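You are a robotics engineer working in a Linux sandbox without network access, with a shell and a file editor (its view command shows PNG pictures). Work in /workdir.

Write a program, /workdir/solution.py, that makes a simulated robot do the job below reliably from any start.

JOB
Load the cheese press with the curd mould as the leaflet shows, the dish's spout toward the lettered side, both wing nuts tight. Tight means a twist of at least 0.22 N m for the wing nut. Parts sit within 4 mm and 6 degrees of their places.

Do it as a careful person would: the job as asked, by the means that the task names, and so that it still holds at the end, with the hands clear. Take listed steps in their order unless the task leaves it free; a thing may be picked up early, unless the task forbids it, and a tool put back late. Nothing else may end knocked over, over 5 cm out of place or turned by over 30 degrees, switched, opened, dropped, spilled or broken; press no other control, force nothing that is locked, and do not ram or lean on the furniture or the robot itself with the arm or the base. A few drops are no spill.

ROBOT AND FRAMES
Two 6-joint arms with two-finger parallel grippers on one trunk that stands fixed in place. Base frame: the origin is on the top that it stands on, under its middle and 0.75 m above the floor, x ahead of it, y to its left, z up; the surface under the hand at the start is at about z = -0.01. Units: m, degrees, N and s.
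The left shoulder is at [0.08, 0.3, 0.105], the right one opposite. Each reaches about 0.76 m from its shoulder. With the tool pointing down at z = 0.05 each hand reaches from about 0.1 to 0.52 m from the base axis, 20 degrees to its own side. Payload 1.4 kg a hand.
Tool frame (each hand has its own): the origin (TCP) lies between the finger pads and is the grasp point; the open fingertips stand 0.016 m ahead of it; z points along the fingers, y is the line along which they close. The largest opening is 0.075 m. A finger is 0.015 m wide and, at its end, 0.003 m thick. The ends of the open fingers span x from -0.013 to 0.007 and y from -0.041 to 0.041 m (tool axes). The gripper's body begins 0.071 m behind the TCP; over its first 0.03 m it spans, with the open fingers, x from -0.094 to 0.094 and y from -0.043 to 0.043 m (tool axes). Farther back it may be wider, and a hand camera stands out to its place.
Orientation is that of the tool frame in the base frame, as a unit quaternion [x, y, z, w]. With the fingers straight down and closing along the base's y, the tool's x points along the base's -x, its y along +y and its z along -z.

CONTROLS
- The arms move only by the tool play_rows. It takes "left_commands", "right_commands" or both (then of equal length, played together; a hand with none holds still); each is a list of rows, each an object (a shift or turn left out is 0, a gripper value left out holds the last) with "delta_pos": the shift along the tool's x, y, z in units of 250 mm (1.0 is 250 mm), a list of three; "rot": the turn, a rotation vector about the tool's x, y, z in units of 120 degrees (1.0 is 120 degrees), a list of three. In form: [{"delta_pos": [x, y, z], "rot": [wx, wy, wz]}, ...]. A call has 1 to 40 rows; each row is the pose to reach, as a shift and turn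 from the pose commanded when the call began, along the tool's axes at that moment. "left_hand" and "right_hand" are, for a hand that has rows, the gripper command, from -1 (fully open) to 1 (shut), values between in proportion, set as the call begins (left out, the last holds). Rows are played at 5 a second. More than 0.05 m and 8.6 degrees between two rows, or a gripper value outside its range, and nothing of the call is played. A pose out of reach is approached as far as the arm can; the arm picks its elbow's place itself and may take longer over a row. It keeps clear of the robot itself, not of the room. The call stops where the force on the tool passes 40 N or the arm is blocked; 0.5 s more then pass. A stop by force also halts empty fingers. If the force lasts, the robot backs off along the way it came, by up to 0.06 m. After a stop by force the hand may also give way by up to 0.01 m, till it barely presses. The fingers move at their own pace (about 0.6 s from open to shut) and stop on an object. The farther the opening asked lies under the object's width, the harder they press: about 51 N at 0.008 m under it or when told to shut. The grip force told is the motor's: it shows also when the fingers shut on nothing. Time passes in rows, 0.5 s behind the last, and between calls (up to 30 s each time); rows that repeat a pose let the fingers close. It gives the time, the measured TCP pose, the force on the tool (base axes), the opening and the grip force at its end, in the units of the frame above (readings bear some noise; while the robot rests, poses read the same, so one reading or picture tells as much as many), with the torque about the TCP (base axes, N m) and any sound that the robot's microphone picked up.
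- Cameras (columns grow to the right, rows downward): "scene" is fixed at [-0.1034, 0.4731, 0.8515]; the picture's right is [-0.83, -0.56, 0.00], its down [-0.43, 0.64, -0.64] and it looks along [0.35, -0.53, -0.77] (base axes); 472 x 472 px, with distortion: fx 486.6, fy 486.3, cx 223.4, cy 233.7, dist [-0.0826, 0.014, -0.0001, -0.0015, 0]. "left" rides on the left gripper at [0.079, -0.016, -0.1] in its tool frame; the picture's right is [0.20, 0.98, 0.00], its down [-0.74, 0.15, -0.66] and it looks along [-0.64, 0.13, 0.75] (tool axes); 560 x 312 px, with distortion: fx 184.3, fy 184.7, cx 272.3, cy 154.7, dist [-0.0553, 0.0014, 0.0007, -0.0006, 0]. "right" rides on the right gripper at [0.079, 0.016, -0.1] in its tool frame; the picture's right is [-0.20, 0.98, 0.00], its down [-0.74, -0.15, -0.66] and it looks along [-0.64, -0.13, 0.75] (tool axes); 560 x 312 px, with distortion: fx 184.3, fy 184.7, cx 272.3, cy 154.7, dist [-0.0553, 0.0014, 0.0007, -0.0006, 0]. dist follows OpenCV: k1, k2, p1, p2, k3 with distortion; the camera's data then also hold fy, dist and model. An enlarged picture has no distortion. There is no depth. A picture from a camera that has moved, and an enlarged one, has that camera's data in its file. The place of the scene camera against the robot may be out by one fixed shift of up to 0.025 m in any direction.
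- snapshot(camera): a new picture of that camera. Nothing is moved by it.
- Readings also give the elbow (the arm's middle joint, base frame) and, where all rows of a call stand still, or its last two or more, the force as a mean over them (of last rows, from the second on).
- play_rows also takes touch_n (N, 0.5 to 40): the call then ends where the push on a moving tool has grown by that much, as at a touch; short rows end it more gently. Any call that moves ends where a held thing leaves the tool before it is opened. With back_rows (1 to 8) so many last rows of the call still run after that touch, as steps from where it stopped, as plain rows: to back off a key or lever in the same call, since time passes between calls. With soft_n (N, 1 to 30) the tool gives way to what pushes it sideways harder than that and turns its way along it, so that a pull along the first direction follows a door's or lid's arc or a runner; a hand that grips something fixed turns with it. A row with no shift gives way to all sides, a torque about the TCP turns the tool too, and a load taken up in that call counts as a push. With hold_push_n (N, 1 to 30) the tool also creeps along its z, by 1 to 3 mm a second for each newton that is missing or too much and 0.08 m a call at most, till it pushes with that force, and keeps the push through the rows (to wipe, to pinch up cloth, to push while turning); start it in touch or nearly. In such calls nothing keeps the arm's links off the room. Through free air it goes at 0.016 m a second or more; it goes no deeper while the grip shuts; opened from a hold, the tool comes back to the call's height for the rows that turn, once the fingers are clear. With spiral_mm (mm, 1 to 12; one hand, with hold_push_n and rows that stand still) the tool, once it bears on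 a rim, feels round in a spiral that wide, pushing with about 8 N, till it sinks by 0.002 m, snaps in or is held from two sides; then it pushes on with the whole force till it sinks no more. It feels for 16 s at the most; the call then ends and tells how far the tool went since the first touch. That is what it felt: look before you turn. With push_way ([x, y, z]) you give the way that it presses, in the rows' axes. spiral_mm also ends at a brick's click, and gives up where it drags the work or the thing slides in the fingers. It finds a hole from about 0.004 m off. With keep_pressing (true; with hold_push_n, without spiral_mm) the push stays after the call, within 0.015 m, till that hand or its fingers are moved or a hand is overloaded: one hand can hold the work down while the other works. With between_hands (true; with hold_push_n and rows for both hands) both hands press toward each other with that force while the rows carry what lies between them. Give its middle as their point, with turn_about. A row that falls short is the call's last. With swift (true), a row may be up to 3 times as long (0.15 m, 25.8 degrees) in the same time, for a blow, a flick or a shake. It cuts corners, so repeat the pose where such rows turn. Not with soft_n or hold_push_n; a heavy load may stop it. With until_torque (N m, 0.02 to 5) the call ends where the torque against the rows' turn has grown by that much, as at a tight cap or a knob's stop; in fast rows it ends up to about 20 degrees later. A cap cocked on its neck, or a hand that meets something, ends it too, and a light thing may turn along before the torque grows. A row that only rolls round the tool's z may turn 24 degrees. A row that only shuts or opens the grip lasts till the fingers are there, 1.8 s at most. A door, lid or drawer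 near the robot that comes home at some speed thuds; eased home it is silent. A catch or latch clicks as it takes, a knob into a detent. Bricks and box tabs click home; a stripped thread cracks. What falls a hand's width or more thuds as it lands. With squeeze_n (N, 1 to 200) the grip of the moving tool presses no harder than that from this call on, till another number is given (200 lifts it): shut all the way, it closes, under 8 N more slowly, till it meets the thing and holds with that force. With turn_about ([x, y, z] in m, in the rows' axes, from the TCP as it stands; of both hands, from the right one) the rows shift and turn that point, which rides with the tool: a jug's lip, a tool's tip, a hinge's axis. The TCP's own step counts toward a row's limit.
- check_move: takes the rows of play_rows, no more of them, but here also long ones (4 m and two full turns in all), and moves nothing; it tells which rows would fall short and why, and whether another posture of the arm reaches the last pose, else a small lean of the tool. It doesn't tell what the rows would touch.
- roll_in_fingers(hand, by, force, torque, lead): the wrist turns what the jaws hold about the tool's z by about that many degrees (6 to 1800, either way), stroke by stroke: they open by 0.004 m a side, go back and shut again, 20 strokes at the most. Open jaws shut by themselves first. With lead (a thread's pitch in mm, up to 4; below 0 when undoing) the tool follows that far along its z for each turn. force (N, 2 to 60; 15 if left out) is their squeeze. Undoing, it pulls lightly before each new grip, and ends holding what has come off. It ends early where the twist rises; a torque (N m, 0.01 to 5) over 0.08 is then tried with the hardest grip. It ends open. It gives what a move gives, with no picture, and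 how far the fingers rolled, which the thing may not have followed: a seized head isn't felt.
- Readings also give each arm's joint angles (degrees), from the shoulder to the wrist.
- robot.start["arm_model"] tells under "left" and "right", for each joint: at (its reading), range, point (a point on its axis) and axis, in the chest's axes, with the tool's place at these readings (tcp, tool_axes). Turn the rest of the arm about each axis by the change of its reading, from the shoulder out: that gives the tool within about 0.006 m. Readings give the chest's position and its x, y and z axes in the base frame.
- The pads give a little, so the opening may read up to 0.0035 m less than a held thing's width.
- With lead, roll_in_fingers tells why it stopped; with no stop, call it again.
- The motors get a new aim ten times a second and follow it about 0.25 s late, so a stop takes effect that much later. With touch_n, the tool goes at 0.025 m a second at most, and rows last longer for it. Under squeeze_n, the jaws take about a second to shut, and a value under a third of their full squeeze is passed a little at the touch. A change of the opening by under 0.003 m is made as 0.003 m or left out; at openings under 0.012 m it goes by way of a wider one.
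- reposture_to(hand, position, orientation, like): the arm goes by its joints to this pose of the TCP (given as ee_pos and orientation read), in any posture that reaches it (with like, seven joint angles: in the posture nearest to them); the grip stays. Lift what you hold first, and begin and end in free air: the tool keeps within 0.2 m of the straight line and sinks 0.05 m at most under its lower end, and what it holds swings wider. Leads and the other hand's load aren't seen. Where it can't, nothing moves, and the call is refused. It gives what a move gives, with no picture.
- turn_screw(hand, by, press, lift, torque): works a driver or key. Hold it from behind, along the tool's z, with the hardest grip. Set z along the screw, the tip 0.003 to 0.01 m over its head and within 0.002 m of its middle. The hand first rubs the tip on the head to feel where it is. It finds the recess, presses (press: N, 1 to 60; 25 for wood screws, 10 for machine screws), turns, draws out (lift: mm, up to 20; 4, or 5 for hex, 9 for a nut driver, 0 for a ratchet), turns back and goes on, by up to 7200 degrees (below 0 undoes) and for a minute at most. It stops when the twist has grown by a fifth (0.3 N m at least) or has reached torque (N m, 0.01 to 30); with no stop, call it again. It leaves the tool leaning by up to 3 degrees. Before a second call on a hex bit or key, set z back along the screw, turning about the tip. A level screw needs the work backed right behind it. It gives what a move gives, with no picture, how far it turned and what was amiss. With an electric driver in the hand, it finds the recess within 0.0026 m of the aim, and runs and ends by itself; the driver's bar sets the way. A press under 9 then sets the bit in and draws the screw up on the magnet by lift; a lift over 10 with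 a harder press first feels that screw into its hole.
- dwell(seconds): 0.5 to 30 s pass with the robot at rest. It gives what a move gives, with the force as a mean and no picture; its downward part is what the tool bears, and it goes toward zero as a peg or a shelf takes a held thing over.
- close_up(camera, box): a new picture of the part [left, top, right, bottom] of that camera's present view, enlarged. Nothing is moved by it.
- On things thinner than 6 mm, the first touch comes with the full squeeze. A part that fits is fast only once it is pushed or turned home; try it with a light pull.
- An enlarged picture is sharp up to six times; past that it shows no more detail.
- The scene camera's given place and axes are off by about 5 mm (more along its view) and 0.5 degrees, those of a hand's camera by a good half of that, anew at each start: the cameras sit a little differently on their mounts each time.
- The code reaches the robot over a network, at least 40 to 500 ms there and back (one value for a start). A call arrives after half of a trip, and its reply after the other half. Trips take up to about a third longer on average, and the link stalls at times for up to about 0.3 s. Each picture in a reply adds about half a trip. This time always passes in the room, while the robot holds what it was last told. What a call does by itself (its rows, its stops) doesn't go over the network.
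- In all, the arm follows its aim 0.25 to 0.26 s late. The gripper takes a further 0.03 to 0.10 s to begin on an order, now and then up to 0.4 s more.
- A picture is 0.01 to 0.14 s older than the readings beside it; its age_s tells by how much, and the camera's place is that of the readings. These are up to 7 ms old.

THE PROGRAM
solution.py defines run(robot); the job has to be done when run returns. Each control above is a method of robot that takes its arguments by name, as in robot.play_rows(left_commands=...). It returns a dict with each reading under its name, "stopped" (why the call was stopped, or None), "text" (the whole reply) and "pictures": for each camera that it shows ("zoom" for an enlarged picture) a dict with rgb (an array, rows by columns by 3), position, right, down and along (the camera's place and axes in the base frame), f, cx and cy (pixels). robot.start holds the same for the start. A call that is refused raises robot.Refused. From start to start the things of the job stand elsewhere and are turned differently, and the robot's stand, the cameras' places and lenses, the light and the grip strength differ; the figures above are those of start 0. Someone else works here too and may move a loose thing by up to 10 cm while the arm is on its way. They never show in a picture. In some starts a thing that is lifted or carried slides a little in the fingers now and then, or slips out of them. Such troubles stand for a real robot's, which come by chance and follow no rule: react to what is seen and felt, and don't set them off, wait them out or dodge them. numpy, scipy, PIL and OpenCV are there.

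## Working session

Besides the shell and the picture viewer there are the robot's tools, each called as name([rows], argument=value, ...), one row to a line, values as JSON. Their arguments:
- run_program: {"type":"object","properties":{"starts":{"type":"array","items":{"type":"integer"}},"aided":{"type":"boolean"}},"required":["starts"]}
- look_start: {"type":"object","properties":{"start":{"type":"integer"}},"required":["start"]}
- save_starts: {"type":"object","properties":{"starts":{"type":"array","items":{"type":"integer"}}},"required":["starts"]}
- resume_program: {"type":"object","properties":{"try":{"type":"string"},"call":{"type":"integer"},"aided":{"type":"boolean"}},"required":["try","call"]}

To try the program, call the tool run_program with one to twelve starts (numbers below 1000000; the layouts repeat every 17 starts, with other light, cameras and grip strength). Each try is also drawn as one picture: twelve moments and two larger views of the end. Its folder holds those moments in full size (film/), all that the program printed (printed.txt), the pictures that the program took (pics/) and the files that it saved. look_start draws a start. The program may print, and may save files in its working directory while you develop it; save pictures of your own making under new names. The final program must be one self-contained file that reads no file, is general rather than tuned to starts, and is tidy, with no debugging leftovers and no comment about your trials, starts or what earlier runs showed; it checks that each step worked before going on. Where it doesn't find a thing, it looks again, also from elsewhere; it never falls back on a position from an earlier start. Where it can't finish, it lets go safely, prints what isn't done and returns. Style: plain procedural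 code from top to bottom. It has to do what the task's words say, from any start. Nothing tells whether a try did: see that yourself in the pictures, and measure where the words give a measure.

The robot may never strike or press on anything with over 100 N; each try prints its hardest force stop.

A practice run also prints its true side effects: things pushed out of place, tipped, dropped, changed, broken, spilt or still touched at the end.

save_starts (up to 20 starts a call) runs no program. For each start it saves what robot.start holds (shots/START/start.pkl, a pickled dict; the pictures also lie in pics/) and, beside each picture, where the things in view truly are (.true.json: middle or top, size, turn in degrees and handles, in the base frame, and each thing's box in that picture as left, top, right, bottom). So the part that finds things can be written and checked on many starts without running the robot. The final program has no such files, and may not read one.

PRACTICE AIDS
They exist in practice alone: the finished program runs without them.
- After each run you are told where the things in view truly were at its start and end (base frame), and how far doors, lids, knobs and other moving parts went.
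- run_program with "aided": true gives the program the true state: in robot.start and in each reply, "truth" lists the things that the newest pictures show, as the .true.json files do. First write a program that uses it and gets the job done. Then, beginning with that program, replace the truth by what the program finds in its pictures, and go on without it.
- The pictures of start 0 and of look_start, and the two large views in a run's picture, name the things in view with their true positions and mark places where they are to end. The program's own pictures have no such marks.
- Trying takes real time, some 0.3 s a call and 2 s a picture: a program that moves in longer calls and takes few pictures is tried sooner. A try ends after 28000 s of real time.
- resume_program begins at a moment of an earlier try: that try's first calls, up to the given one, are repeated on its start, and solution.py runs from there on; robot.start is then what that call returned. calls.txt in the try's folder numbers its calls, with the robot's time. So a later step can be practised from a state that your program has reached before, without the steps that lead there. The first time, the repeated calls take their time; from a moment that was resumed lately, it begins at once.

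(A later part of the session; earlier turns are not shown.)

```bash
cd /workdir && cat src/f_robot.py src/g_looking.py
```

```text
# ---------------------------------------------------------------- moving

NOW = {}
FRICTION = np.array([0.5, 0.85, 0.95, 0.9, 0.65, 0.65])  # degrees by which a joint trails its aim
WIDEST = 0.075


class Trouble(Exception):
    """A step can't be done."""


def note(reply):
    NOW.update(reply)
    for hand in HANDS:
        T = shift(*NOW[hand + '_ee_pos'])
        T[:3, :3] = Rotation.from_quat(NOW[hand + '_orientation']).as_matrix()
        ARMS[hand].update(q=joints(hand, T), opening=NOW[hand + '_opening'])
    return reply


def loosen(hand, degrees):
    """Lets the joints' offsets drift a little, as they do with posture and load, and the first by its backlash."""
    k = np.arange(21)[ARMS[hand]['offsets']]
    ERRORS['cov'][k, k] += np.maximum(degrees * np.array([0.5, 0.6, 0.7, 1, 1, 1]), (0.15, 0, 0, 0, 0, 0)) ** 2


def steady(robot, hand):
    """Commands the pose that the arm is in, after a stop has left its aim unknown."""
    arm = ARMS[hand]
    arm.update(aim=in_range(hand, arm['q'] + arm['sag']), lead=np.zeros(6))
    T = links(hand, arm['aim'])[1]
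    try:
        note(robot.reposture_to(hand=hand, position=T[:3, 3].tolist(), like=list(NOW[hand + '_joint angles']),
                                orientation=Rotation.from_matrix(T[:3, :3]).as_quat().tolist()))
    except robot.Refused:
        arm['aim'] = arm['q']


def play(robot, hand, aims, **how):
    """Plays joint aims as rows; False if the robot stopped short."""
    arm = ARMS[hand]
    for first in range(0, len(aims), 40):
        part = aims[first:first + 40]
        steps = inv(links(hand, arm['aim'])[1]) @ links(hand, part)[1]
        rows = [dict(delta_pos=(T[:3, 3] / 0.25).tolist(), rot=(rotvec(T) / 120).tolist()) for T in steps]
        before = arm['q']
        reply = note(robot.play_rows(**{hand + '_commands': rows}, **how))
        moved = np.abs(arm['q'] - before)
        loosen(hand, min(0.06 * np.sqrt(moved.max()), 0.4) + min(0.012 * moved[:3].max(), 0.5))
        if reply['stopped'] or 'out of reach' in reply['text']:
            arm['halt'] = reply['stopped'] or 'out of reach'
            steady(robot, hand)
            return False
        arm['aim'] = part[-1]
    return True


def in_range(hand, q):
    low, high = ARMS[hand]['range']
    return np.clip(q, low + 1.2, high - 1.2)


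def drive(robot, hand, path, pace=1.0, free=True, wait=0, **how):
    """Takes the arm through a path of joint readings after wait rows, each joint's aim leading it by its friction.

    In free air, some of what it then still trails by is taken for sag and made up for from there on.
    """
    arm = ARMS[hand]
    if spare(hand, np.array(path)).min() < min(spare(hand, arm['q']), 0) - 3:
        raise Trouble(f'the {hand} arm cannot reach so far')
    q = paced(hand, np.vstack([arm['q'], path]), pace)
    aims = [arm['aim']] * (1 + wait)
    for step, goal in zip(np.diff(q, axis=0), q[1:]):
        arm['lead'] = np.clip(arm['lead'] + 8 * step, -FRICTION, FRICTION)
        aims.append(in_range(hand, goal + arm['lead'] + arm['sag']))
    done = play(robot, hand, paced(hand, np.array(aims + aims[-1:]), 1.5)[1:], **how)
    if done and free:
        arm['sag'] += 0.3 * np.clip(arm['aim'] - arm['q'] - arm['lead'] - arm['sag'], -2, 2)
    return done


def glide(robot, hand, T, pace=0.4, **how):
    """Moves the tool to T in a straight line."""
    here = tool(hand)
    step = gap(here, T)
    count = int(np.linalg.norm(step[:3]) / 0.012 + np.linalg.norm(step[3:]) / 5) + 1
    path = [leaned(hand, nudged(here, step * k / count), room=2.0) for k in range(1, count + 1)]
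    return drive(robot, hand, path, pace, **how)


def ease(robot, hand, goal, free=True, rows=20):
    """A short, exact move: the joints' aims quiver about the goal less and less, which undoes their friction."""
    arm = ARMS[hand]
    k = np.arange(rows)[:, None]
    middle = arm['q'] + (goal - arm['q']) * np.minimum((k + 1) / (0.4 * rows), 1) + arm['sag']
    quiver = FRICTION * (1, 1, -1, 1, 1, 1) * (1.3 - 0.8 * k / rows) * (-1) ** (k // 2)
    aims = in_range(hand, np.vstack([middle + quiver, middle[-1]]))
    arm['lead'] = np.zeros(6)
    done = play(robot, hand, paced(hand, np.vstack([arm['aim'], aims]), 1.5)[1:])
    if done and free:
        arm['sag'] += 0.85 * np.clip(arm['aim'] - arm['q'] - arm['sag'], -1.5, 1.5)
    return done


def settle(robot, hand, T, within=0.001, marks=((0, 0, 0.01),), tries=4):
    """Corrects the tool's pose till some points that ride on it are within so much of their places; gives the miss."""
    goal = leaned(hand, T, carry(T, marks).mean(0), 2.5)
    T = tool(hand, goal)
    if np.linalg.norm(gap(tool(hand), T)[:3]) > 0.008:
        glide(robot, hand, T)
    sag = ARMS[hand]['sag'].copy()
    for attempt in range(tries + 1):
        off = np.linalg.norm((carry(tool(hand), marks) - carry(T, marks)) * (1, 1, 0.6), axis=1).max()
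        if off < within and np.linalg.norm(gap(tool(hand), T)[3:]) < 0.4 + 600 * within or attempt == tries:
            break
        if not ease(robot, hand, goal):
            break
    if off > within + 0.002:
        ARMS[hand]['sag'] = sag
    return off


def jaws_at(hand, opening):
    """The order for the jaws; with a squeeze given they shut gently."""
    return {hand + '_hand': float(np.clip(1 - 2 * opening / WIDEST, -1, 1)), 'squeeze_n': 200}


def jaws(robot, hand, opening):
    play(robot, hand, np.tile(ARMS[hand]['aim'], (3, 1)), **jaws_at(hand, opening))


def travel(robot, hand, goal):
    """Goes to the joint readings goal by a clear way, with the other arm out of it, and backs off if it is held up."""
    arm = ARMS[hand]
    if goal is not arm['rest']:
        park(robot, other_than(hand))
    way, sag, start = route(hand, goal), arm['sag'].copy(), arm['q']
    if way is None:
        arm['shunned'].append(goal)
        raise Trouble(f'there is no clear way for the {hand} arm')
    arm['parked'] = False
    if not drive(robot, hand, way, 0.8 if arm['load'] else 1.2):
        raise Trouble(f'the {hand} arm was stopped')
    if np.linalg.norm(gap(tool(hand), tool(hand, goal))[:3]) > 0.035:
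        arm['sag'] = sag
        passed = np.vstack([start, way[:np.argmin(np.linalg.norm(way - arm['q'], axis=1))]])
        drive(robot, hand, passed[::-1][:5], 0.6, free=False)
        raise Trouble(f'the {hand} arm was held up')
    arm['parked'] = goal is arm['rest']


def park(robot, hand):
    if not ARMS[hand]['parked']:
        travel(robot, hand, ARMS[hand]['rest'])


def wake(robot):
    """Sets up what is kept of the robot."""
    learn_arms(robot.start)
    note(robot.start)
    THINGS.clear()
    PLACED.clear()
    for hand, arm in ARMS.items():
        arm.update(aim=arm['q'], lead=np.zeros(6), sag=np.zeros(6), load=None, hold=None, parked=False, sighted=False,
                   halt=None, shunned=[])
    learn_cameras(robot.start)


# ---------------------------------------------------------------- looking

CAMERAS = {}


def fingers(opening):
    """The two fingers' edges and bodies in the tool's frame."""
    edges, lumps = [], []
    for s in (1, -1):
        outer = [(0.007, s * (opening / 2 + y), z) for y, z in
                 ((0.0015, 0.014), (0.0042, -0.003), (0.0087, -0.02), (0.0165, -0.038), (0.0229, -0.054))]
        inner = [(x, s * (opening / 2 + y), z) for x, y, z in
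                 ((-0.0035, -0.0006, 0.014), (-0.0202, -0.0004, -0.005), (-0.0379, 0.0008, -0.025))]
        for chain, out in ((outer, (0, s, 0)), (inner, (0, -s, 0))):
            edges += [line(p, q, out, light=1, pitch=0.002) for p, q in zip(chain, chain[1:])]
        edges.append(line((0.0045, s * opening / 2, 0.016), (0.0045, s * (opening / 2 + 0.0015), 0.016), (0, 0, 1), light=1))
        lumps.append(np.array([(x, s * (opening / 2 + y), z) for x, y, z in (
            (0.0075, -0.001, 0.0168), (0.0075, 0.003, 0.0168), (-0.0045, -0.001, 0.0168), (-0.0045, 0.003, 0.0168),
            (-0.07, -0.001, -0.058), (0.0075, 0.001, -0.06), (0.0075, 0.024, -0.06), (-0.07, 0.01, -0.058))]))
    return shape(edges), shape([], lumps=lumps + [corners((-0.1, 0.007), (-0.065, 0.065), (-0.09, -0.058))])


def learn_cameras(start):
    """Keeps the lenses, and finds from the fingers in its picture how each hand camera sits on its mount."""
    for camera, picture in start['pictures'].items():
        CAMERAS[camera] = make_view(picture)
    for hand, arm in ARMS.items():
        view = dict(CAMERAS[hand], T=inv(links(hand, arm['q'])[1]) @ CAMERAS[hand]['T'])
        seen = refine([view], fingers(arm['opening'])[0], np.eye(4), spread_of(0.003, 0.003, 0.3, 0.3), 0.008)[0]
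        arm['mount'] = inv(seen) @ view['T']


def screens(beams):
    """Round solids as things that hide what lies behind them."""
    return [(shape([], [(0, 0, 0, radius, 0, height)]), T) for T, a, _, radius, height in beams if a == 0]


def posed(camera, view=None):
    """The view (the camera's whole one if left out) with its place in the world and what covers it."""
    view = dict(view or CAMERAS[camera], camera=camera)
    if camera == 'scene':
        return dict(view, T=CAMERAS['scene']['T'], cover=screens(fixtures() + arm_beams('left') + arm_beams('right')))
    T = tool(camera)
    return dict(view, T=T @ ARMS[camera]['mount'], cover=[(fingers(ARMS[camera]['opening'])[1], T)])


def snapshot(robot, camera):
    return posed(camera, make_view(note(robot.snapshot(camera=camera))['pictures'][camera]))


def close_up(robot, camera, points, pad=0.0):
    """An enlarged picture of the points and of what lies within pad of them."""
    view = posed(camera)
    size = np.array(view['lab'].shape[1::-1])
    uv = pixel(view, np.vstack([points + pad * k for k in np.vstack([np.eye(3), -np.eye(3)])]))
    low, high = np.clip(uv.min(0) - 3, 0, size), np.clip(uv.max(0) + 3, 0, size)
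    half = size / 2 * np.clip(np.max((high - low) / size), 1 / 6, 1)
    middle = np.clip((low + high) / 2, half, size - half)
    box = [int(round(v)) for v in np.r_[middle - half, middle + half]]
    return posed(camera, make_view(note(robot.close_up(camera=camera, box=box))['pictures']['zoom']))


def hiders(*names):
    """The other things, as they may stand in front of these."""
    return [(SHAPES[kind_of(other)], pose_of(other)) for other in THINGS if other not in names]


def covered(cover, eye, points):
    return np.any([hidden(body, carry(inv(T), eye), carry(inv(T), points)) for body, T in cover], 0)


def past_hand(hand, view):
    """A hand camera's enlarged view with the fingers and what they hold blanked out, so that their edges don't mislead."""
    view, load = posed(hand, view), ARMS[hand]['load']
    cover = view['cover'] + [(SHAPES[kind_of(name)], pose_of(name)) for name in [load] if name]
    h, w = view['lab'].shape[:2]
    cells = (np.dstack(np.meshgrid(np.arange(1.5, w, 4), np.arange(1.5, h, 4))) - view['centre']) / view['f']
    far = carry(view['T'], np.insert(cells.reshape(-1, 2), 2, 1, axis=1))
    blank = covered(cover, view['T'][:3, 3], far).reshape(cells.shape[:2]).astype(np.float32)
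    return dict(view, open=cv2.resize(1 - cv2.dilate(blank, None), (w, h)))


def sway(hand, T):
    """How each of the robot's errors would displace a thing at T in the hand's pictures."""
    here = tool(hand)
    return np.stack([gap(T, here @ inv(tool(hand, errors=ERRORS['mean'] + step)) @ T) / 1e-3
                     for step in 1e-3 * np.eye(21)], 1)


def fullest(views, body, T, others=()):
    return max(views, key=lambda view: len(traced(view, body, T, others)[0]))


def best_fit(views, body, T, cov, others=(), turned=(0,), guesses=()):
    """The best fit of the body around T; it is searched for first if it may be far off."""
    span, seeds = 2.5 * np.sqrt(max(cov[0, 0], cov[1, 1])), [T, *guesses]
    if span > 0.005 or len(turned) > 1:
        seeds += slide(fullest(views, body, T, others), body, T, span, turned, others, 2 + len(turned) // 10)
    fits = [refine(views, body, seed, cov, np.clip(span, 0.003, 0.008), others, T) for seed in seeds]
    return max(fits, key=lambda fit: fit[1])


def adopt(hand, T, fit, info, slack):
    """Shares the step from T to its fit between the robot's errors and the thing; gives the thing's pose."""
    H, P = sway(hand, T), ERRORS['cov']
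    seen = inv(tool(hand)) @ fit
    weight = np.linalg.inv(H @ P @ H.T + slack)
    ERRORS['mean'] = ERRORS['mean'] + P @ H.T @ weight @ gap(T, fit)
    ERRORS['cov'] = P - P @ H.T @ (weight - weight @ np.linalg.solve(weight + info, weight)) @ H @ P
    return tool(hand) @ seen


def seeming(hand, T, slack):
    """How far from T a thing may seem to be, if it may truly be off by slack."""
    H = sway(hand, T)
    return H @ ERRORS['cov'] @ H.T + slack


def look_at(robot, camera, name, pad=0.008):
    return close_up(robot, camera, skin(kind_of(name), pose_of(name))[:, :3], pad)


def fit_press(views, cov):
    """Fits the press with the round parts in it, and then its own edges alone, which are known more exactly."""
    T, names = THINGS['press'], ['press'] + PLACED[:4]
    loaded, others = joined([(SHAPES[name], inv(T) @ upright(THINGS[name])) for name in names]), hiders(*names)
    ends = [dict(loaded, edges=rod_end(y)) for y in RODS]
    guesses = [seed for end in ends for seed in slide(fullest(views[::-1], end, T, others), end, T, 0.01, others=others, keep=1)]
    turned = (-4, 0, 4) if cov[0, 0] + cov[1, 1] > 0.01 ** 2 else (0,)
    fit, share, info = best_fit(views, loaded, T, cov, others, turned, guesses)
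    play = spread_of(0.0007, 0.0007, 0.2, 0.2)
    bare = dict(loaded, edges=SHAPES['press']['edges'])
    fit, _, more = refine(views, bare, fit, np.linalg.inv(np.linalg.inv(cov) + info) + play, 0.0015, others)
    return fit, share, more + info @ np.linalg.inv(np.eye(6) + play @ info)


def sight_press(robot, hand, views=()):
    """Corrects the arm's errors by a look at the press; False if it doesn't show."""
    T, slack = THINGS['press'], spread_of(0.0002, 0.0002, 0.1, 0.05)
    cov = seeming(hand, T, slack)
    views = [look_at(robot, hand, 'press', 2 * np.sqrt(cov[0, 0] + cov[1, 1])), *views]
    for _ in range(3):
        cov = seeming(hand, T, slack)
        fit, share, info = fit_press([past_hand(hand, view) for view in views], cov)
        if share < 0.3:
            return False
        adopt(hand, T, fit, info, slack)
        if np.linalg.norm(gap(T, fit)[:3]) < 0.006:
            break
        loosen(hand, 0.5)
    return True


def vantage(hand, points, distances, avoid):
    """Joint readings, near the present ones but not near those in avoid, from which the hand's camera sees the points."""
    arm, middle = ARMS[hand], points.mean(0)
    aims = [shift(*(-arm['mount'][:3, 3] - d * unit(np.array([-0.42, 0, 1])))) for d in distances]
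    T = shift(*middle) @ turns(2, np.arange(0, 360, 15.0))[:, None, None] @ DOWN \
        @ turns(1, np.arange(-10, 46, 10.0))[:, None] @ np.array(aims)
    q = angles(hand, T.reshape(-1, 4, 4))
    q = q[spare(hand, q) > 4]
    if not len(q):
        return None
    T, obstacles = tool(hand, q), solids(hand)
    room = np.minimum(arm_room(hand, q, obstacles), ball_room(T, finger_balls(WIDEST), obstacles))
    eyes = T @ arm['mount']
    slope = unit(eyes[:, :3, 3] - middle)[:, 2]
    cost = np.abs(q - arm['q']).max(1) / 150 + 3 * np.linalg.norm(eyes[:, :3, 3] - middle, axis=1) + 2 * (1 - slope)
    cost += 40 * np.maximum(0.045 - room, 0) + sum(2 * np.exp(-(np.abs(q - a).max(1) / 35) ** 2) for a in avoid)
    for k in np.argsort(cost)[:12]:
        if room[k] > 0.025 and route(hand, q[k]) is not None:
            return q[k]
    return None


def go_look(robot, hand, points, distances=(0.2, 0.26, 0.32), avoid=()):
    """Takes the hand to where it sees the points; False if there is no such place."""
    park(robot, other_than(hand))
    q = vantage(hand, points, distances, avoid)
    if q is not None:
        travel(robot, hand, q)
    return q is not None


def resting_place(hand):
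    """Joint readings with the arm swung aside, where it hides least of the table from the scene camera."""
    arm = ARMS[hand]
    table = corners(np.arange(0.05, 0.55, 0.025), np.arange(-0.65, 0.66, 0.025), [0.02])
    worth = np.exp(-((table[:, 0] - 0.3) / 0.25) ** 2 - (table[:, 1] / 0.6) ** 2)
    options = [leaned(hand, stand() @ shift(*arm['foot']) @ turn(z=swing * arm['side']) @ shift(reach, 0, 0.23) @ DOWN, room=6)
               for swing in (85, 100, 115, 130) for reach in (0.26, 0.3, 0.34)]
    return min(options, key=lambda q: worth @ covered(screens(arm_beams(hand, q)), CAMERAS['scene']['T'][:3, 3], table)
               + 0.01 * abs(q[0]))
```

```bash
cd /workdir && cat src/h_finding.py src/i_choosing.py
```

```text
# ---------------------------------------------------------------- finding things

LAST_SEEN = {}
ROUND = ('mould', 'follower', 'block')
SURE = dict(dish=0.4, mould=0.5, follower=0.5, block=0.45, bar=0.68, nut=0.45)  # least share of edges found


def spout_shows(views, T):
    spout = dict(SHAPES['dish'], edges=np.vstack(SPOUT))
    return max(agreement(view, spout, T, hiders('dish')) for view in views) > 0.3


def fit_part(views, name, T, cov, anew=False, guesses=()):
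    """Fits a part near T. A nut's wings and a dish's spout are searched for all round; with anew, a bar's ends along it."""
    kind, others = kind_of(name), hiders(name)
    body = SHAPES[kind]
    turned = dict(nut=range(0, 180, 15), bar=(-3, 0, 3)).get(kind, (0,)) if anew else (0,)
    fit = best_fit(views, body, T, cov, others, turned, [*guesses] + [T @ turn(z=a) for a in (12, -12) if kind == 'nut'])
    if kind == 'nut':
        telling, steps = np.vstack(wing_edges()), turns(2, np.arange(-90, 90, 4.0))
    elif kind == 'dish' and not spout_shows(views, fit[0]):
        telling, steps = np.vstack(SPOUT), turns(2, np.arange(0, 360, 1.5))
    elif kind == 'bar' and anew:
        telling, steps = body['edges'][np.abs(body['edges'][:, 3]) > 0.5], [shift(y=y) for y in np.arange(-0.1, 0.1, 0.0015)]
    else:
        return fit
    step = max(steps, key=lambda step: agreement(views[0], dict(body, edges=telling), fit[0] @ step, others))
    other = refine(views, body, fit[0] @ step, cov, 0.003, others, T @ step)
    return other if (spout_shows(views, other[0]) if kind == 'dish' else other[1] > fit[1]) else fit


def convincing(views, name, T, share, ease_by=0.0):
    """Whether enough of the part's edges show, were found and have its colour."""
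    kind = kind_of(name)
    view = fullest(views, SHAPES[kind], T, hiders(name))
    _, uv, normal, _ = traced(view, SHAPES[kind], T, hiders(name))
    if len(uv) < 0.15 * len(SHAPES[kind]['edges']) or share < SURE[kind] - ease_by:
        return False
    return likeness(kind, sample(view['lab'], (uv - 2 * normal)[None])).mean() > 0.35


def identify(robot, camera, name, T):
    """Looks closely at a place where the part seems to be; keeps its pose if it is there."""
    kind = kind_of(name)
    cov = spread_of(0.005, 0.003, 0.3, 0 if kind in ROUND else 90)
    if camera != 'scene':
        cov = seeming(camera, T, cov)
    view = close_up(robot, camera, skin(kind, T)[:, :3], 0.05 if kind == 'bar' else 0.03 if kind == 'dish' else 0.02)
    fit, share, _ = fit_part([view], name, T, cov, anew=True)
    if convincing([view], name, fit, share):
        THINGS[name] = upright(fit, 0)


def seek(robot, camera):
    """Searches the camera's whole picture for the parts that aren't known."""
    view = snapshot(robot, camera)
    for name in missing():
        kind, tried = kind_of(name), 0
        for _, T in sightings(view, kind, 0, 14):
            middle = carry(T, [(0, 0, OUTLINES[kind][0])])
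            if name in THINGS or tried == 3:
                break
            if distance(middle, solids(skip=['table']))[0] > 0.005 and not covered(hiders(name), view['T'][:3, 3], middle)[0]:
                identify(robot, camera, name, T)
                tried += 1


def find_press(robot):
    """Finds the press, which sets the table's height in the scene camera's frame, and the leaflet behind it."""
    view = snapshot(robot, 'scene')
    for _, T in sightings(view, 'press', 0, 4):
        close = close_up(robot, 'scene', skin('press', T)[:, :3], 0.02)
        fit, share, _ = best_fit([close], SHAPES['press'], T, spread_of(0.008, 0.014, 0.3, 3), turned=(-2, 0, 2))
        if share > 0.45:
            CAMERAS['scene']['T'] = shift(z=-fit[2, 3]) @ CAMERAS['scene']['T']
            THINGS['press'] = upright(fit, 0)
            find_leaflet(posed('scene', view))
            return True
    return False


def find_leaflet(view):
    body, behind = SHAPES['leaflet'], shift(0.24) @ THINGS['press']
    fits = [refine([view], body, seed, spread_of(0.02, 0.004, 1, 4), 0.02)
            for seed in slide(view, body, behind, 0.2, range(-20, 21, 4), keep=6)]
    fit, share, _ = max(fits, key=lambda fit: fit[1], default=(None, 0, None))
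    if share > 0.5:
        THINGS['leaflet'] = upright(fit, 0)


def bearings_taken(robot, hand):
    """Has the hand look at the press once from above, so that it knows its own errors roughly."""
    tried = []
    while not ARMS[hand]['sighted'] and len(tried) < 3:
        if not go_look(robot, hand, skin('press', THINGS['press'])[:, :3], (0.26, 0.32, 0.4, 0.5), tried):
            return
        tried.append(ARMS[hand]['q'])
        ARMS[hand]['sighted'] = sight_press(robot, hand)


def forget(name):
    LAST_SEEN[name] = pose_of(name)[:3, 3] * (1, 1, 0)
    del THINGS[name]


def missing():
    return [name for name in PARTS if name not in THINGS]


def find(robot):
    """Finds the parts that aren't known: by the scene camera, then by the hands' cameras from place after place."""
    if missing():
        seek(robot, 'scene')
    close = HANDS[int(CAMERAS['scene']['T'][1, 3] < 0)]
    stops = [(hand, np.array([x, y * ARMS[hand]['side'], 0]))
             for x, y in ((0.2, 0.12), (0.3, 0.4), (0.45, 0.12), (0.1, 0.55), (0.06, 0.12), (0.4, 0.62))
             for hand in sorted(HANDS, key=lambda hand: hand != close)]
    near = [LAST_SEEN[name] for name in missing() if name in LAST_SEEN]
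    for hand, spot in [(HANDS[int(spot[1] < 0)], spot) for spot in near] + stops:
        if not missing():
            return
        bearings_taken(robot, hand)
        there = go_look(robot, hand, spot[None], (0.27, 0.32))
        for camera in ('scene', hand):
            if there and missing():
                seek(robot, camera)
    if missing():
        raise Trouble(f'the {missing()[0]} is nowhere to be seen')


def survey(robot):
    """Lifts the arms out of the way and finds the press and all parts."""
    for hand, arm in ARMS.items():
        drive(robot, hand, [leaned(hand, shift(z=z) @ tool(hand)) for z in (0.03, 0.06, 0.09, 0.12)], 1.3)
    for hand, arm in ARMS.items():
        arm['rest'] = resting_place(hand)
        park(robot, hand)
    for hand in HANDS + (None,):
        if find_press(robot):
            return find(robot)
        if hand:
            travel(robot, hand, ARMS[hand]['rest'] * (0.2, 1, 1, 1, 1, 1))
    raise Trouble('the press is nowhere to be seen')


# ---------------------------------------------------------------- choosing a grip

TIP = 0.016
# What a part goes on, how high above that one's foot, and how far it slides down into or over it.
SEAT = dict(dish=('press', 0.0285, 0.0055), mould=('dish', 0.0025, 0.005), follower=('mould', 0.054, 0.026),
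            block=('follower', 0.008, 0.020), bar=('press', 0.143, 0.027), nut=('press', ROD_TOP, 0.0))
ANY_TURN = np.arange(0, 360, 10.0)
ALIKE = dict(dish=[0.0], mould=ANY_TURN, follower=ANY_TURN, block=ANY_TURN, bar=[0.0, 180.0], nut=[0.0, 180.0])
# Where the fingertips take a part (they close along y), how far open they come, and how poor a choice that is.
TAKEN = dict(
    dish=[(turn(z=a) @ shift(0.0571, 0, 0.009) @ turn(z=flip) @ shift(-0.005), 0.016, 0)
          for a in range(35, 330, 10) for flip in (90, -90)],
    mould=[(shift(0.0412, 0, 0.062) @ turn(z=flip) @ shift(-0.005), 0.02, 0) for flip in (90, -90)],
    follower=[(shift(z=0.0115), 0.038, 0)],
    block=[(shift(z=0.028), 0.07, 0)],
    bar=[(shift(0, y, 0.004) @ turn(z=90), 0.06, (y / 0.04) ** 2) for y in (-0.03, -0.015, 0, 0.015, 0.03)],
    nut=[(shift(z=0.004) @ turn(z=a), 0.036 + abs(a) / 2000, (a / 15) ** 2) for a in (-12, 0, 12)]
    + [(shift(z=0.007) @ turn(z=90), 0.06, 3.0)])


def leaning(degrees):
    """The tool over its fingertips, leaning about the closing line where the pads bear."""
    return shift(z=0.005) @ DOWN @ turns(1, degrees) @ shift(z=0.005 - TIP)


def grips(kind):
    """The tool's poses in the part's frame, leaning about the closing line; their openings; their poorness."""
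    found = [(place @ leaning(lean), opening, poor + (lean / 25) ** 2)
             for place, opening, poor in TAKEN[kind] for lean in range(-30, 36, 5)]
    return [np.array(column) for column in zip(*found)]


def seat_of(name):
    """Where the part is to end. The lettered side of the press is its -x side."""
    kind = kind_of(name)
    support, height, _ = SEAT[kind]
    T = (upright(THINGS[support]) if support in PLACED + ['press'] else seat_of(support)) @ shift(z=height)
    if kind == 'nut':
        return T @ shift(y=RODS[PARTS.index(name) - 5])
    return T @ turn(z=180) if kind == 'dish' else T


def strain(hand, name, tools, opening, rise, skip=()):
    """How awkward each of the tool poses is for holding the part, there and up to rise above."""
    arm = ARMS[hand]
    q = angles(hand, np.array([shift(z=z) @ tools for z in (0, rise / 2, rise)]))
    over = np.maximum(q[..., 3] - arm['range'][1, 3] + 3, 0)
    loose = spare(hand, q - over[..., None] * np.eye(6)[3]).min(0)
    tipped = over.max(0) / (6 if name == 'bar' and skip else 1.5)
    able = (loose > 1.5) & (tipped < 3)
    q = q[:, able]
    room = np.minimum(arm_room(hand, q, solids(skip=[name])),
                      ball_room(tool(hand, q), finger_balls(opening), solids(skip=[name, 'table', *skip])) + 0.006)
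    result = np.full(loose.shape, np.inf)
    result[able] = 4 * np.exp(-loose[able] / 4) + tipped[able] ** 2 + 12 * np.exp(-room.min(0, initial=1) / 0.007) \
        + (np.linalg.norm(tools[able][:, :2, 3] - arm['foot'], axis=1) / 0.55) ** 4 \
        + sum(4 * np.exp(-(np.abs(q[0] - bad).max(1) / 12) ** 2) for bad in arm['shunned'])
    return result


def over_swing(found, half):
    """From the strains at ANY_TURN (rows), the worst in a swing by half to either side of each."""
    return np.max([np.roll(found, k, 0) for k in range(-half // 10, half // 10 + 1)], 0)


def strains(hand, name, T, turned, seated=False):
    """The strain for each of the part's turns at T (rows) and each grip (columns)."""
    kind = kind_of(name)
    G, openings, _ = grips(kind)
    rise, skip = (SEAT[kind][2] + 0.006, ['mould']) if seated else (0.03, [])
    found = strain(hand, name, T @ turns(2, turned)[:, None] @ G, openings.max(), rise, skip)
    return over_swing(found, 40) if kind == 'nut' and seated else found


def best_grip(name, goal, turned, seated, hands=HANDS):
    """The least strain to take the part and set it at goal, and the hand, its tool's pose in the part and its opening."""
    kind, found = kind_of(name), []
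    G, openings, poor = grips(kind)
    for hand in hands:
        taking = strains(hand, name, THINGS[name], ALIKE[kind])
        total = taking + strains(hand, name, goal, turned, seated).min(0) + poor
        m, n = np.unravel_index(np.argmin(total), total.shape)
        found.append((total[m, n], hand, turn(z=ALIKE[kind][m]) @ G[n], openings[n]))
    return min(found, key=lambda choice: choice[0])


def end_turns(name):
    return ANY_TURN if kind_of(name) == 'nut' else ALIKE[kind_of(name)]


def stopover(name):
    """A free place on the table where the part can be set down and taken anew for its seat, and the strain of that."""
    kind, best = kind_of(name), (np.inf, None)
    poor, turned = grips(kind)[2], np.arange(0, 360, 15.0) if kind not in ROUND else ANY_TURN
    first = [strains(hand, name, THINGS[name], ALIKE[kind]).min(0) + poor for hand in HANDS]
    last = [strains(hand, name, seat_of(name), end_turns(name), True).min(0) + poor for hand in HANDS]
    spots = corners(np.arange(0.15, 0.46, 0.06), np.arange(-0.54, 0.55, 0.06), [0])
    obstacles = solids(skip=[name, 'table'])
    spots = spots[distance(spots + 0.01 * UP, obstacles + [(THINGS['press'], 0.11, 0.03, 0, 0.03)]) > 0.05]
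    way = np.linalg.norm(spots - THINGS[name][:3, 3], axis=1) + np.linalg.norm(spots - THINGS['press'][:3, 3], axis=1)
    for spot in spots[np.argsort(way)[:30]]:
        poses = shift(*spot) @ turns(2, turned)
        there = [strains(hand, name, shift(*spot), turned) for hand in HANDS]
        legs = [np.min([(strained + end).min(1) for strained, end in zip(there, ends)], 0) for ends in (first, last)]
        if kind != 'dish':
            legs = [np.minimum(leg, np.roll(leg, len(turned) // 2)) if kind not in ROUND else np.full_like(leg, leg.min()) for leg in legs]
        total = legs[0] + legs[1] + 12 * np.exp(-ball_room(poses, skin(kind, np.eye(4)), obstacles) / 0.01)
        if total.min() < best[0]:
            best = total.min(), poses[np.argmin(total)]
    return best
```

```bash
cd /workdir && cat src/j_handling.py
```

```text
# ---------------------------------------------------------------- taking

def observe(hand, name, slack, views, anew=False):
    """Fits a resting thing in the hand's pictures, which corrects its pose and the arm's errors; False if it doesn't show."""
    T, views = THINGS[name], [past_hand(hand, view) for view in views]
    fit, share, info = fit_part(views, name, T, seeming(hand, T, slack), anew)
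    if not convincing(views, name, fit, share, 0.1):
        return False
    turned = gap(T, fit)[5]
    THINGS[name] = adopt(hand, nudged(T, np.r_[np.zeros(5), turned * (abs(turned) > 10)]), fit, info, slack)
    return True


def spot(robot, hand, name):
    """Looks at a loose part where it was last seen and around there; False if it isn't there."""
    T, on_table = THINGS[name], THINGS[name][2, 3] < 0.01
    THINGS[name] = upright(T, 0) if on_table else T
    for across, yaw in ((0.002, 4), (0.012, 90)):
        slack = spread_of(across, *((0.0004, 0.2) if on_table else (0.001, 1)), 0 if kind_of(name) in ROUND else yaw)
        view = look_at(robot, hand, name, 0.004 + 2 * np.sqrt(np.trace(seeming(hand, T, slack)[:2, :2])))
        if observe(hand, name, slack, [view], anew=yaw > 10):
            return True
    return False


def gripping(hand):
    return ARMS[hand]['opening'] > 0.002


def check_hold(robot, hand, views=()):
    """Fits the held part in the hand's pictures, as it may have shifted between the pads; False if that fails."""
    arm, here = ARMS[hand], tool(hand)
    name, T = arm['load'], here @ arm['hold']
    pads = here @ shift(z=0.008)
    J = np.kron(np.eye(2), here[:3, :3])
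    J[:3, 3:] = np.radians(np.cross(here[:3, :3].T, T[:3, 3] - pads[:3, 3]).T)
    for doubt in (1, 2.5, 5) if gripping(hand) else ():
        cov = J @ np.diag((doubt * np.array([0.002, 0.0005, 0.002, 1.5, 3, 1.5])) ** 2) @ J.T
        guesses = [pads @ shift(z=0.002 * doubt * out) @ turn(y=2.5 * doubt * tip) @ inv(pads) @ T
                   for out, tip in ((0, 1), (0, -1), (1, 0), (1, 1), (1, -1))]
        seen = [posed(hand, view) for view in views] if views and doubt == 1 else [look_at(robot, hand, name, 0.006 * doubt)]
        fit, share, _ = fit_part(seen, name, T, cov, guesses=guesses)
        if convincing(seen, name, fit, share, 0.1):
            arm['hold'] = inv(here) @ fit
            return True
    return False


def take(robot, name, hand, G, opening):
    """Takes the part with the tool at G in its frame and lifts it; False if it has moved or didn't come along."""
    arm, was, top = ARMS[hand], THINGS[name], height_of(name)

    def above(tips):
        return shift(z=tips - carry(G, (0, 0, TIP))[2]) @ upright(THINGS[name]) @ G

    jaws(robot, hand, opening)
    travel(robot, hand, leaned(hand, above(max(0.11 - was[2, 3], top + 0.03)), room=4))
    arm['halt'] = None
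    for tips in (top + 0.016, top + 0.006):
        if not spot(robot, hand, name):
            forget(name)
            return False
        moved = gap(was, THINGS[name])
        if np.linalg.norm(moved[:2]) > 0.015 or abs(moved[5]) > 10:
            return False
        settle(robot, hand, above(tips), 0.003, tries=2)
    glide(robot, hand, upright(THINGS[name]) @ G, 0.25, free=False)
    if arm['halt'] or settle(robot, hand, upright(THINGS[name]) @ G, 0.0012, tries=3) > 0.004:
        arm['shunned'].append(arm['q'])
        glide(robot, hand, above(top + 0.02))
        return False
    jaws(robot, hand, 0)
    offset = inv(tool(hand)) @ THINGS[name]
    arm.update(load=name, hold=shift(y=inv(G)[1, 3] - offset[1, 3]) @ offset, release=opening, light=arm['sag'].copy())
    loosen(hand, 0.3)
    glide(robot, hand, shift(z=0.04) @ tool(hand), 0.3)
    if not check_hold(robot, hand):
        glide(robot, hand, was @ inv(offset), 0.3, free=False)
        let_go(robot, hand)
    return arm['load'] is not None


def let_go(robot, hand):
    """Opens the jaws and draws them up out of the part."""
    arm = ARMS[hand]
    name = arm['load']
    THINGS[name] = pose_of(name)
    jaws(robot, hand, arm['release'])
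    arm.update(load=None, sag=arm['light'])
    loosen(hand, 0.3)
    rise = THINGS[name][2, 3] + height_of(name) + 0.018 - carry(tool(hand), (0, 0, TIP))[2]
    glide(robot, hand, shift(z=rise) @ tool(hand), 0.3)


def fetch(robot, name, goal, turned, seated):
    """Takes the part with the hand and grip that suit the goal best; False if that failed."""
    for _ in HANDS:
        bearings_taken(robot, best_grip(name, goal, turned, seated)[1])
    strained, hand, G, opening = best_grip(name, goal, turned, seated)
    if strained > 40:
        raise Trouble(f'the {name} is out of reach')
    return take(robot, name, hand, G, opening)


def holder(name):
    return next(hand for hand, arm in ARMS.items() if arm['load'] == name)


# ---------------------------------------------------------------- placing

def best_turn(hand, goal, turned, rise, skip=()):
    """The goal, turned in the way that suits the present hold best."""
    arm, goals = ARMS[hand], goal @ turns(2, turned)
    return turned[np.argmin(strain(hand, arm['load'], goals @ inv(arm['hold']), arm['release'], rise, skip))]


def marks_of(hand):
    """The points of the held part's foot that have to meet their places, in the tool's frame."""
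    arm = ARMS[hand]
    return carry(arm['hold'], [(0, y, 0) for y in (RODS if arm['load'] == 'bar' else [0])])


def holding_at(hand, T):
    """The tool's pose that has the held part at T, tipped as far as the wrist needs."""
    return tool(hand, leaned(hand, T @ inv(ARMS[hand]['hold']), T[:3, 3]))


def set_down(robot, hand, goal):
    """Lowers the held part to the table at goal."""
    name = ARMS[hand]['load']
    goal = goal @ turn(z=best_turn(hand, goal, ALIKE[kind_of(name)], 0.03))
    travel(robot, hand, angles(hand, holding_at(hand, shift(z=0.07) @ goal)))
    check_hold(robot, hand)
    settle(robot, hand, holding_at(hand, shift(z=0.012) @ goal), 0.004, marks_of(hand), 1)
    if not gripping(hand):
        raise Trouble(f'the {name} has slipped out')
    glide(robot, hand, holding_at(hand, shift(z=-0.004) @ goal), 0.1, free=False)
    let_go(robot, hand)
    THINGS[name] = upright(THINGS[name], 0)


def rods_for(name):
    return RODS if name == 'bar' else [y for y, nut in zip(RODS, PARTS[5:]) if nut == name]


def in_sight(hand, T, points):
    """The share of the points that the hand's camera would see past the held part with the tool at T."""
    arm = ARMS[hand]
    view = dict(CAMERAS[hand], T=T @ arm['mount'])
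    cover = [(fingers(arm['opening'])[1], T), (SHAPES[kind_of(arm['load'])], T @ arm['hold'])]
    return np.mean(in_picture(view, pixel(view, points), 10) & ~covered(cover, view['T'][:3, 3], points))


def lookout(hand, over):
    """Joint readings that hold the part at over, or beside it if it would hide the knob or rods that it goes on."""
    name = ARMS[hand]['load']
    rings = [ring(0.008, ROD_TOP, y=y) for y in rods_for(name)] + [ring(0.014, 0.113)] * (name == 'block')
    if not rings:
        return angles(hand, holding_at(hand, over))
    points = carry(THINGS['press'], np.vstack(rings)[:, :3])
    steps = corners(np.arange(-5, 6) * 0.014, np.arange(-3, 4) * 0.02, [0])
    q = np.array([angles(hand, holding_at(hand, over @ shift(*step))) for step in steps])
    able = (spare(hand, q) > 2) & (arm_room(hand, q, solids(skip=[name])) > 0.015)
    seen = np.array([in_sight(hand, T, points) for T in tool(hand, q)])
    return q[np.argmax(able * (1 + seen) - 3 * np.linalg.norm(steps, axis=1))]


def sight_seat(robot, hand):
    """Looks at the held part, the press and what the part goes on."""
    name = ARMS[hand]['load']
    support = SEAT[kind_of(name)][0]
    views = [look_at(robot, hand, thing, 0.006) for thing in (name, support) if thing != 'press']
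    for y in rods_for(name):
        rod = carry(THINGS['press'], rod_end(y)[:, :3])
        if in_sight(hand, tool(hand), rod) > 0.1:
            views.append(close_up(robot, hand, rod, 0.012))
    if not check_hold(robot, hand, views):
        raise Trouble(f'the {name} has slipped')
    sight_press(robot, hand, views)
    if support != 'press':
        observe(hand, support, spread_of(0.0007, 0.0004, 0.3, 0), views)


def lifted(hand, seat):
    """How high the held part's foot still is above its seat."""
    return carry(tool(hand), marks_of(hand))[:, 2].max() - seat[2, 3]


def lower(robot, hand, seat, height):
    """Eases the held part toward so high above its seat, and gives how high it then is."""
    ease(robot, hand, angles(hand, holding_at(hand, shift(z=height) @ seat)), free=False)
    return lifted(hand, seat)


def stir(robot, hand, seat, radius):
    """Rubs the held part lightly round its seat's mouth in a spiral, out one way and in the other, so that it drops in."""
    name = ARMS[hand]['load']
    T = upright(seat, pose_of(name)[2, 3] - 0.004)
    out = np.linspace(0.001, radius, int(radius / 0.00017))
    size, a = np.r_[out, out[::-1], 0], np.r_[out, out[::-1] + 0.0006, 0] * 2 * np.pi / 0.0012
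    swing = np.degrees(size / ROD_Y) * 0.7 * np.sin(0.62 * a) * (name == 'bar')
    path = [angles(hand, holding_at(hand, nudged(T, np.r_[r * np.cos(b), r * np.sin(b), 0, 0, 0, w])))
            for r, b, w in zip(size, a, swing)]
    drive(robot, hand, path, free=False)


def line_up(robot, hand, turned, hover):
    """Brings the held part to hover just over its seat's mouth, turned by so much; gives the seat as last seen."""
    name = ARMS[hand]['load']
    depth = SEAT[kind_of(name)][2]

    def over(height):
        return shift(z=depth + height) @ seat_of(name) @ turn(z=turned)

    travel(robot, hand, lookout(hand, over(0.03)))
    sight_seat(robot, hand)
    if name in ('block', 'bar'):
        glide(robot, hand, tool(hand, lookout(hand, over(0.022))))
        sight_seat(robot, hand)
        glide(robot, hand, holding_at(hand, over(0.022)))
    settle(robot, hand, holding_at(hand, over(0.013)), 0.002, marks_of(hand), 2)
    for look in range(5):
        sight_seat(robot, hand)
        T = holding_at(hand, over(hover))
        miss = carry(tool(hand), marks_of(hand)) - carry(T, marks_of(hand))
        if np.linalg.norm(miss * (1, 1, 0.3), axis=1).max() < 0.0008 + 0.0002 * look:
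            break
        if settle(robot, hand, T, 0.0008, marks_of(hand), 3) > 0.006:
            raise Trouble(f'the {name} cannot be brought over its place')
    return over(-depth)


def sink(robot, hand, seat, depth):
    """Lowers the held part into its seat's mouth, rubbing it about if it catches; False if it stays out."""
    lower(robot, hand, seat, depth - 0.007)
    for radius in (0.003, 0.005, None):
        if depth > 0.01 and depth - 0.009 < lifted(hand, seat) < depth:
            lower(robot, hand, seat, depth - 0.013)
        if lifted(hand, seat) < depth - (0.009 if depth > 0.01 else 0.003):
            return True
        if radius:
            stir(robot, hand, seat, radius)
    return False


def place(robot, name):
    """Sets the held part on its seat."""
    hand, depth = holder(name), SEAT[name][2]
    for _ in range(4):
        seat = line_up(robot, hand, best_turn(hand, seat_of(name), end_turns(name), depth + 0.006, ['mould']), 0.003)
        if sink(robot, hand, seat, depth):
            home = shift(*np.clip(THINGS['press'][:2, 3] - seat[:2, 3], -0.0008, 0.0008)) @ seat
            if depth > 0.01:
                glide(robot, hand, holding_at(hand, shift(z=0.004) @ home), 0.15, free=False)
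                lower(robot, hand, home, -0.002)
            if lifted(hand, home) < 0.012:
                return let_go(robot, hand)
        glide(robot, hand, holding_at(hand, shift(z=depth + 0.03) @ seat), 0.2)
    raise Trouble(f'the {name} does not go into its place')


def shows_seated(robot, hand, name):
    """Whether the hand's camera shows the part in its place."""
    seat = seat_of(name)
    seat = seat @ turn(z=min(ALIKE[name], key=lambda a: abs(wrap(yaw_of(inv(seat) @ THINGS[name]) - a))))
    views = [look_at(robot, hand, name)]
    sight_press(robot, hand, views)
    for guess in (upright(THINGS[name], seat[2, 3]), seat, THINGS[name]):
        THINGS[name] = guess
        if observe(hand, name, spread_of(0.002, 0.001, 0.8, 0 if name in ROUND else 2), views):
            off = gap(seat, THINGS[name])
            return (np.linalg.norm(THINGS[name][:2, 3] - THINGS['press'][:2, 3]) < 0.003 and off[2] < 0.0025
                    and np.linalg.norm(off[3:5]) < (1.5 if name == 'dish' else 2.5) and (name in ROUND or abs(off[5]) < 3)
                    and (name != 'dish' or spout_shows([posed(hand, views[0])], THINGS[name])))
    return False


def seated(robot, name):
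    """Whether the part shows in its place, from where the hand at work is or else from elsewhere."""
    hand = min(HANDS, key=lambda hand: (ARMS[hand]['parked'], np.linalg.norm(ARMS[hand]['foot'] - THINGS['press'][:2, 3])))
    tried = [ARMS[hand]['q']]
    while not shows_seated(robot, hand, name):
        if len(tried) == 3 or not go_look(robot, hand, skin(name, seat_of(name))[:, :3], avoid=tried):
            return False
        tried.append(ARMS[hand]['q'])
    return True


def in_the_way(name):
    """A loose part that stands where this one has to go, or None."""
    body = skin(kind_of(name), seat_of(name))[:, :3]
    for other in PARTS:
        if other in THINGS and other not in PLACED + [name]:
            if distance(body, [(THINGS[other] @ frame, *sizes) for frame, *sizes in BULK[kind_of(other)]]).min() < 0.006:
                return other
    return None


def get(robot, name):
    """Takes the part in a grip that suits its seat, or first moves it or what is in its way; False if it isn't held yet."""
    moved = in_the_way(name) or name
    direct = best_grip(name, seat_of(name), end_turns(name), True)[0] if moved == name else np.inf
    strained, place_aside = stopover(moved) if direct > 5.5 else (np.inf, None)
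    if strained + 2.5 >= direct:
        return fetch(robot, name, seat_of(name), end_turns(name), True)
    if fetch(robot, moved, place_aside, ALIKE[kind_of(moved)], False):
        set_down(robot, holder(moved), place_aside)
    return False


def empty_hands(robot):
    """After a mishap: sets down what a hand still holds, and forgets the place of what it has lost."""
    for hand, arm in ARMS.items():
        name = arm['load']
        if name and gripping(hand):
            arm['shunned'].append(arm['q'])
            set_down(robot, hand, THINGS[name] if THINGS[name][2, 3] < 0.01 else stopover(name)[1])
        elif name:
            forget(name)
            arm.update(load=None, sag=arm['light'])
            park(robot, hand)


def bring(robot, name, put, check):
    """Takes the part and has put() set it in its place, over again until check() finds it there."""
    why = Trouble(f'the {name} does not sit right')
    for _ in range(12):
        try:
            empty_hands(robot)
            find(robot)
            if np.linalg.norm(gap(seat_of(name), THINGS[name])[:3]) < 0.015 and check(robot, name):
                return PLACED.append(name)
            if name in THINGS and get(robot, name):
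                put(robot, name)
        except Trouble as trouble:
            why = trouble
    raise why
```

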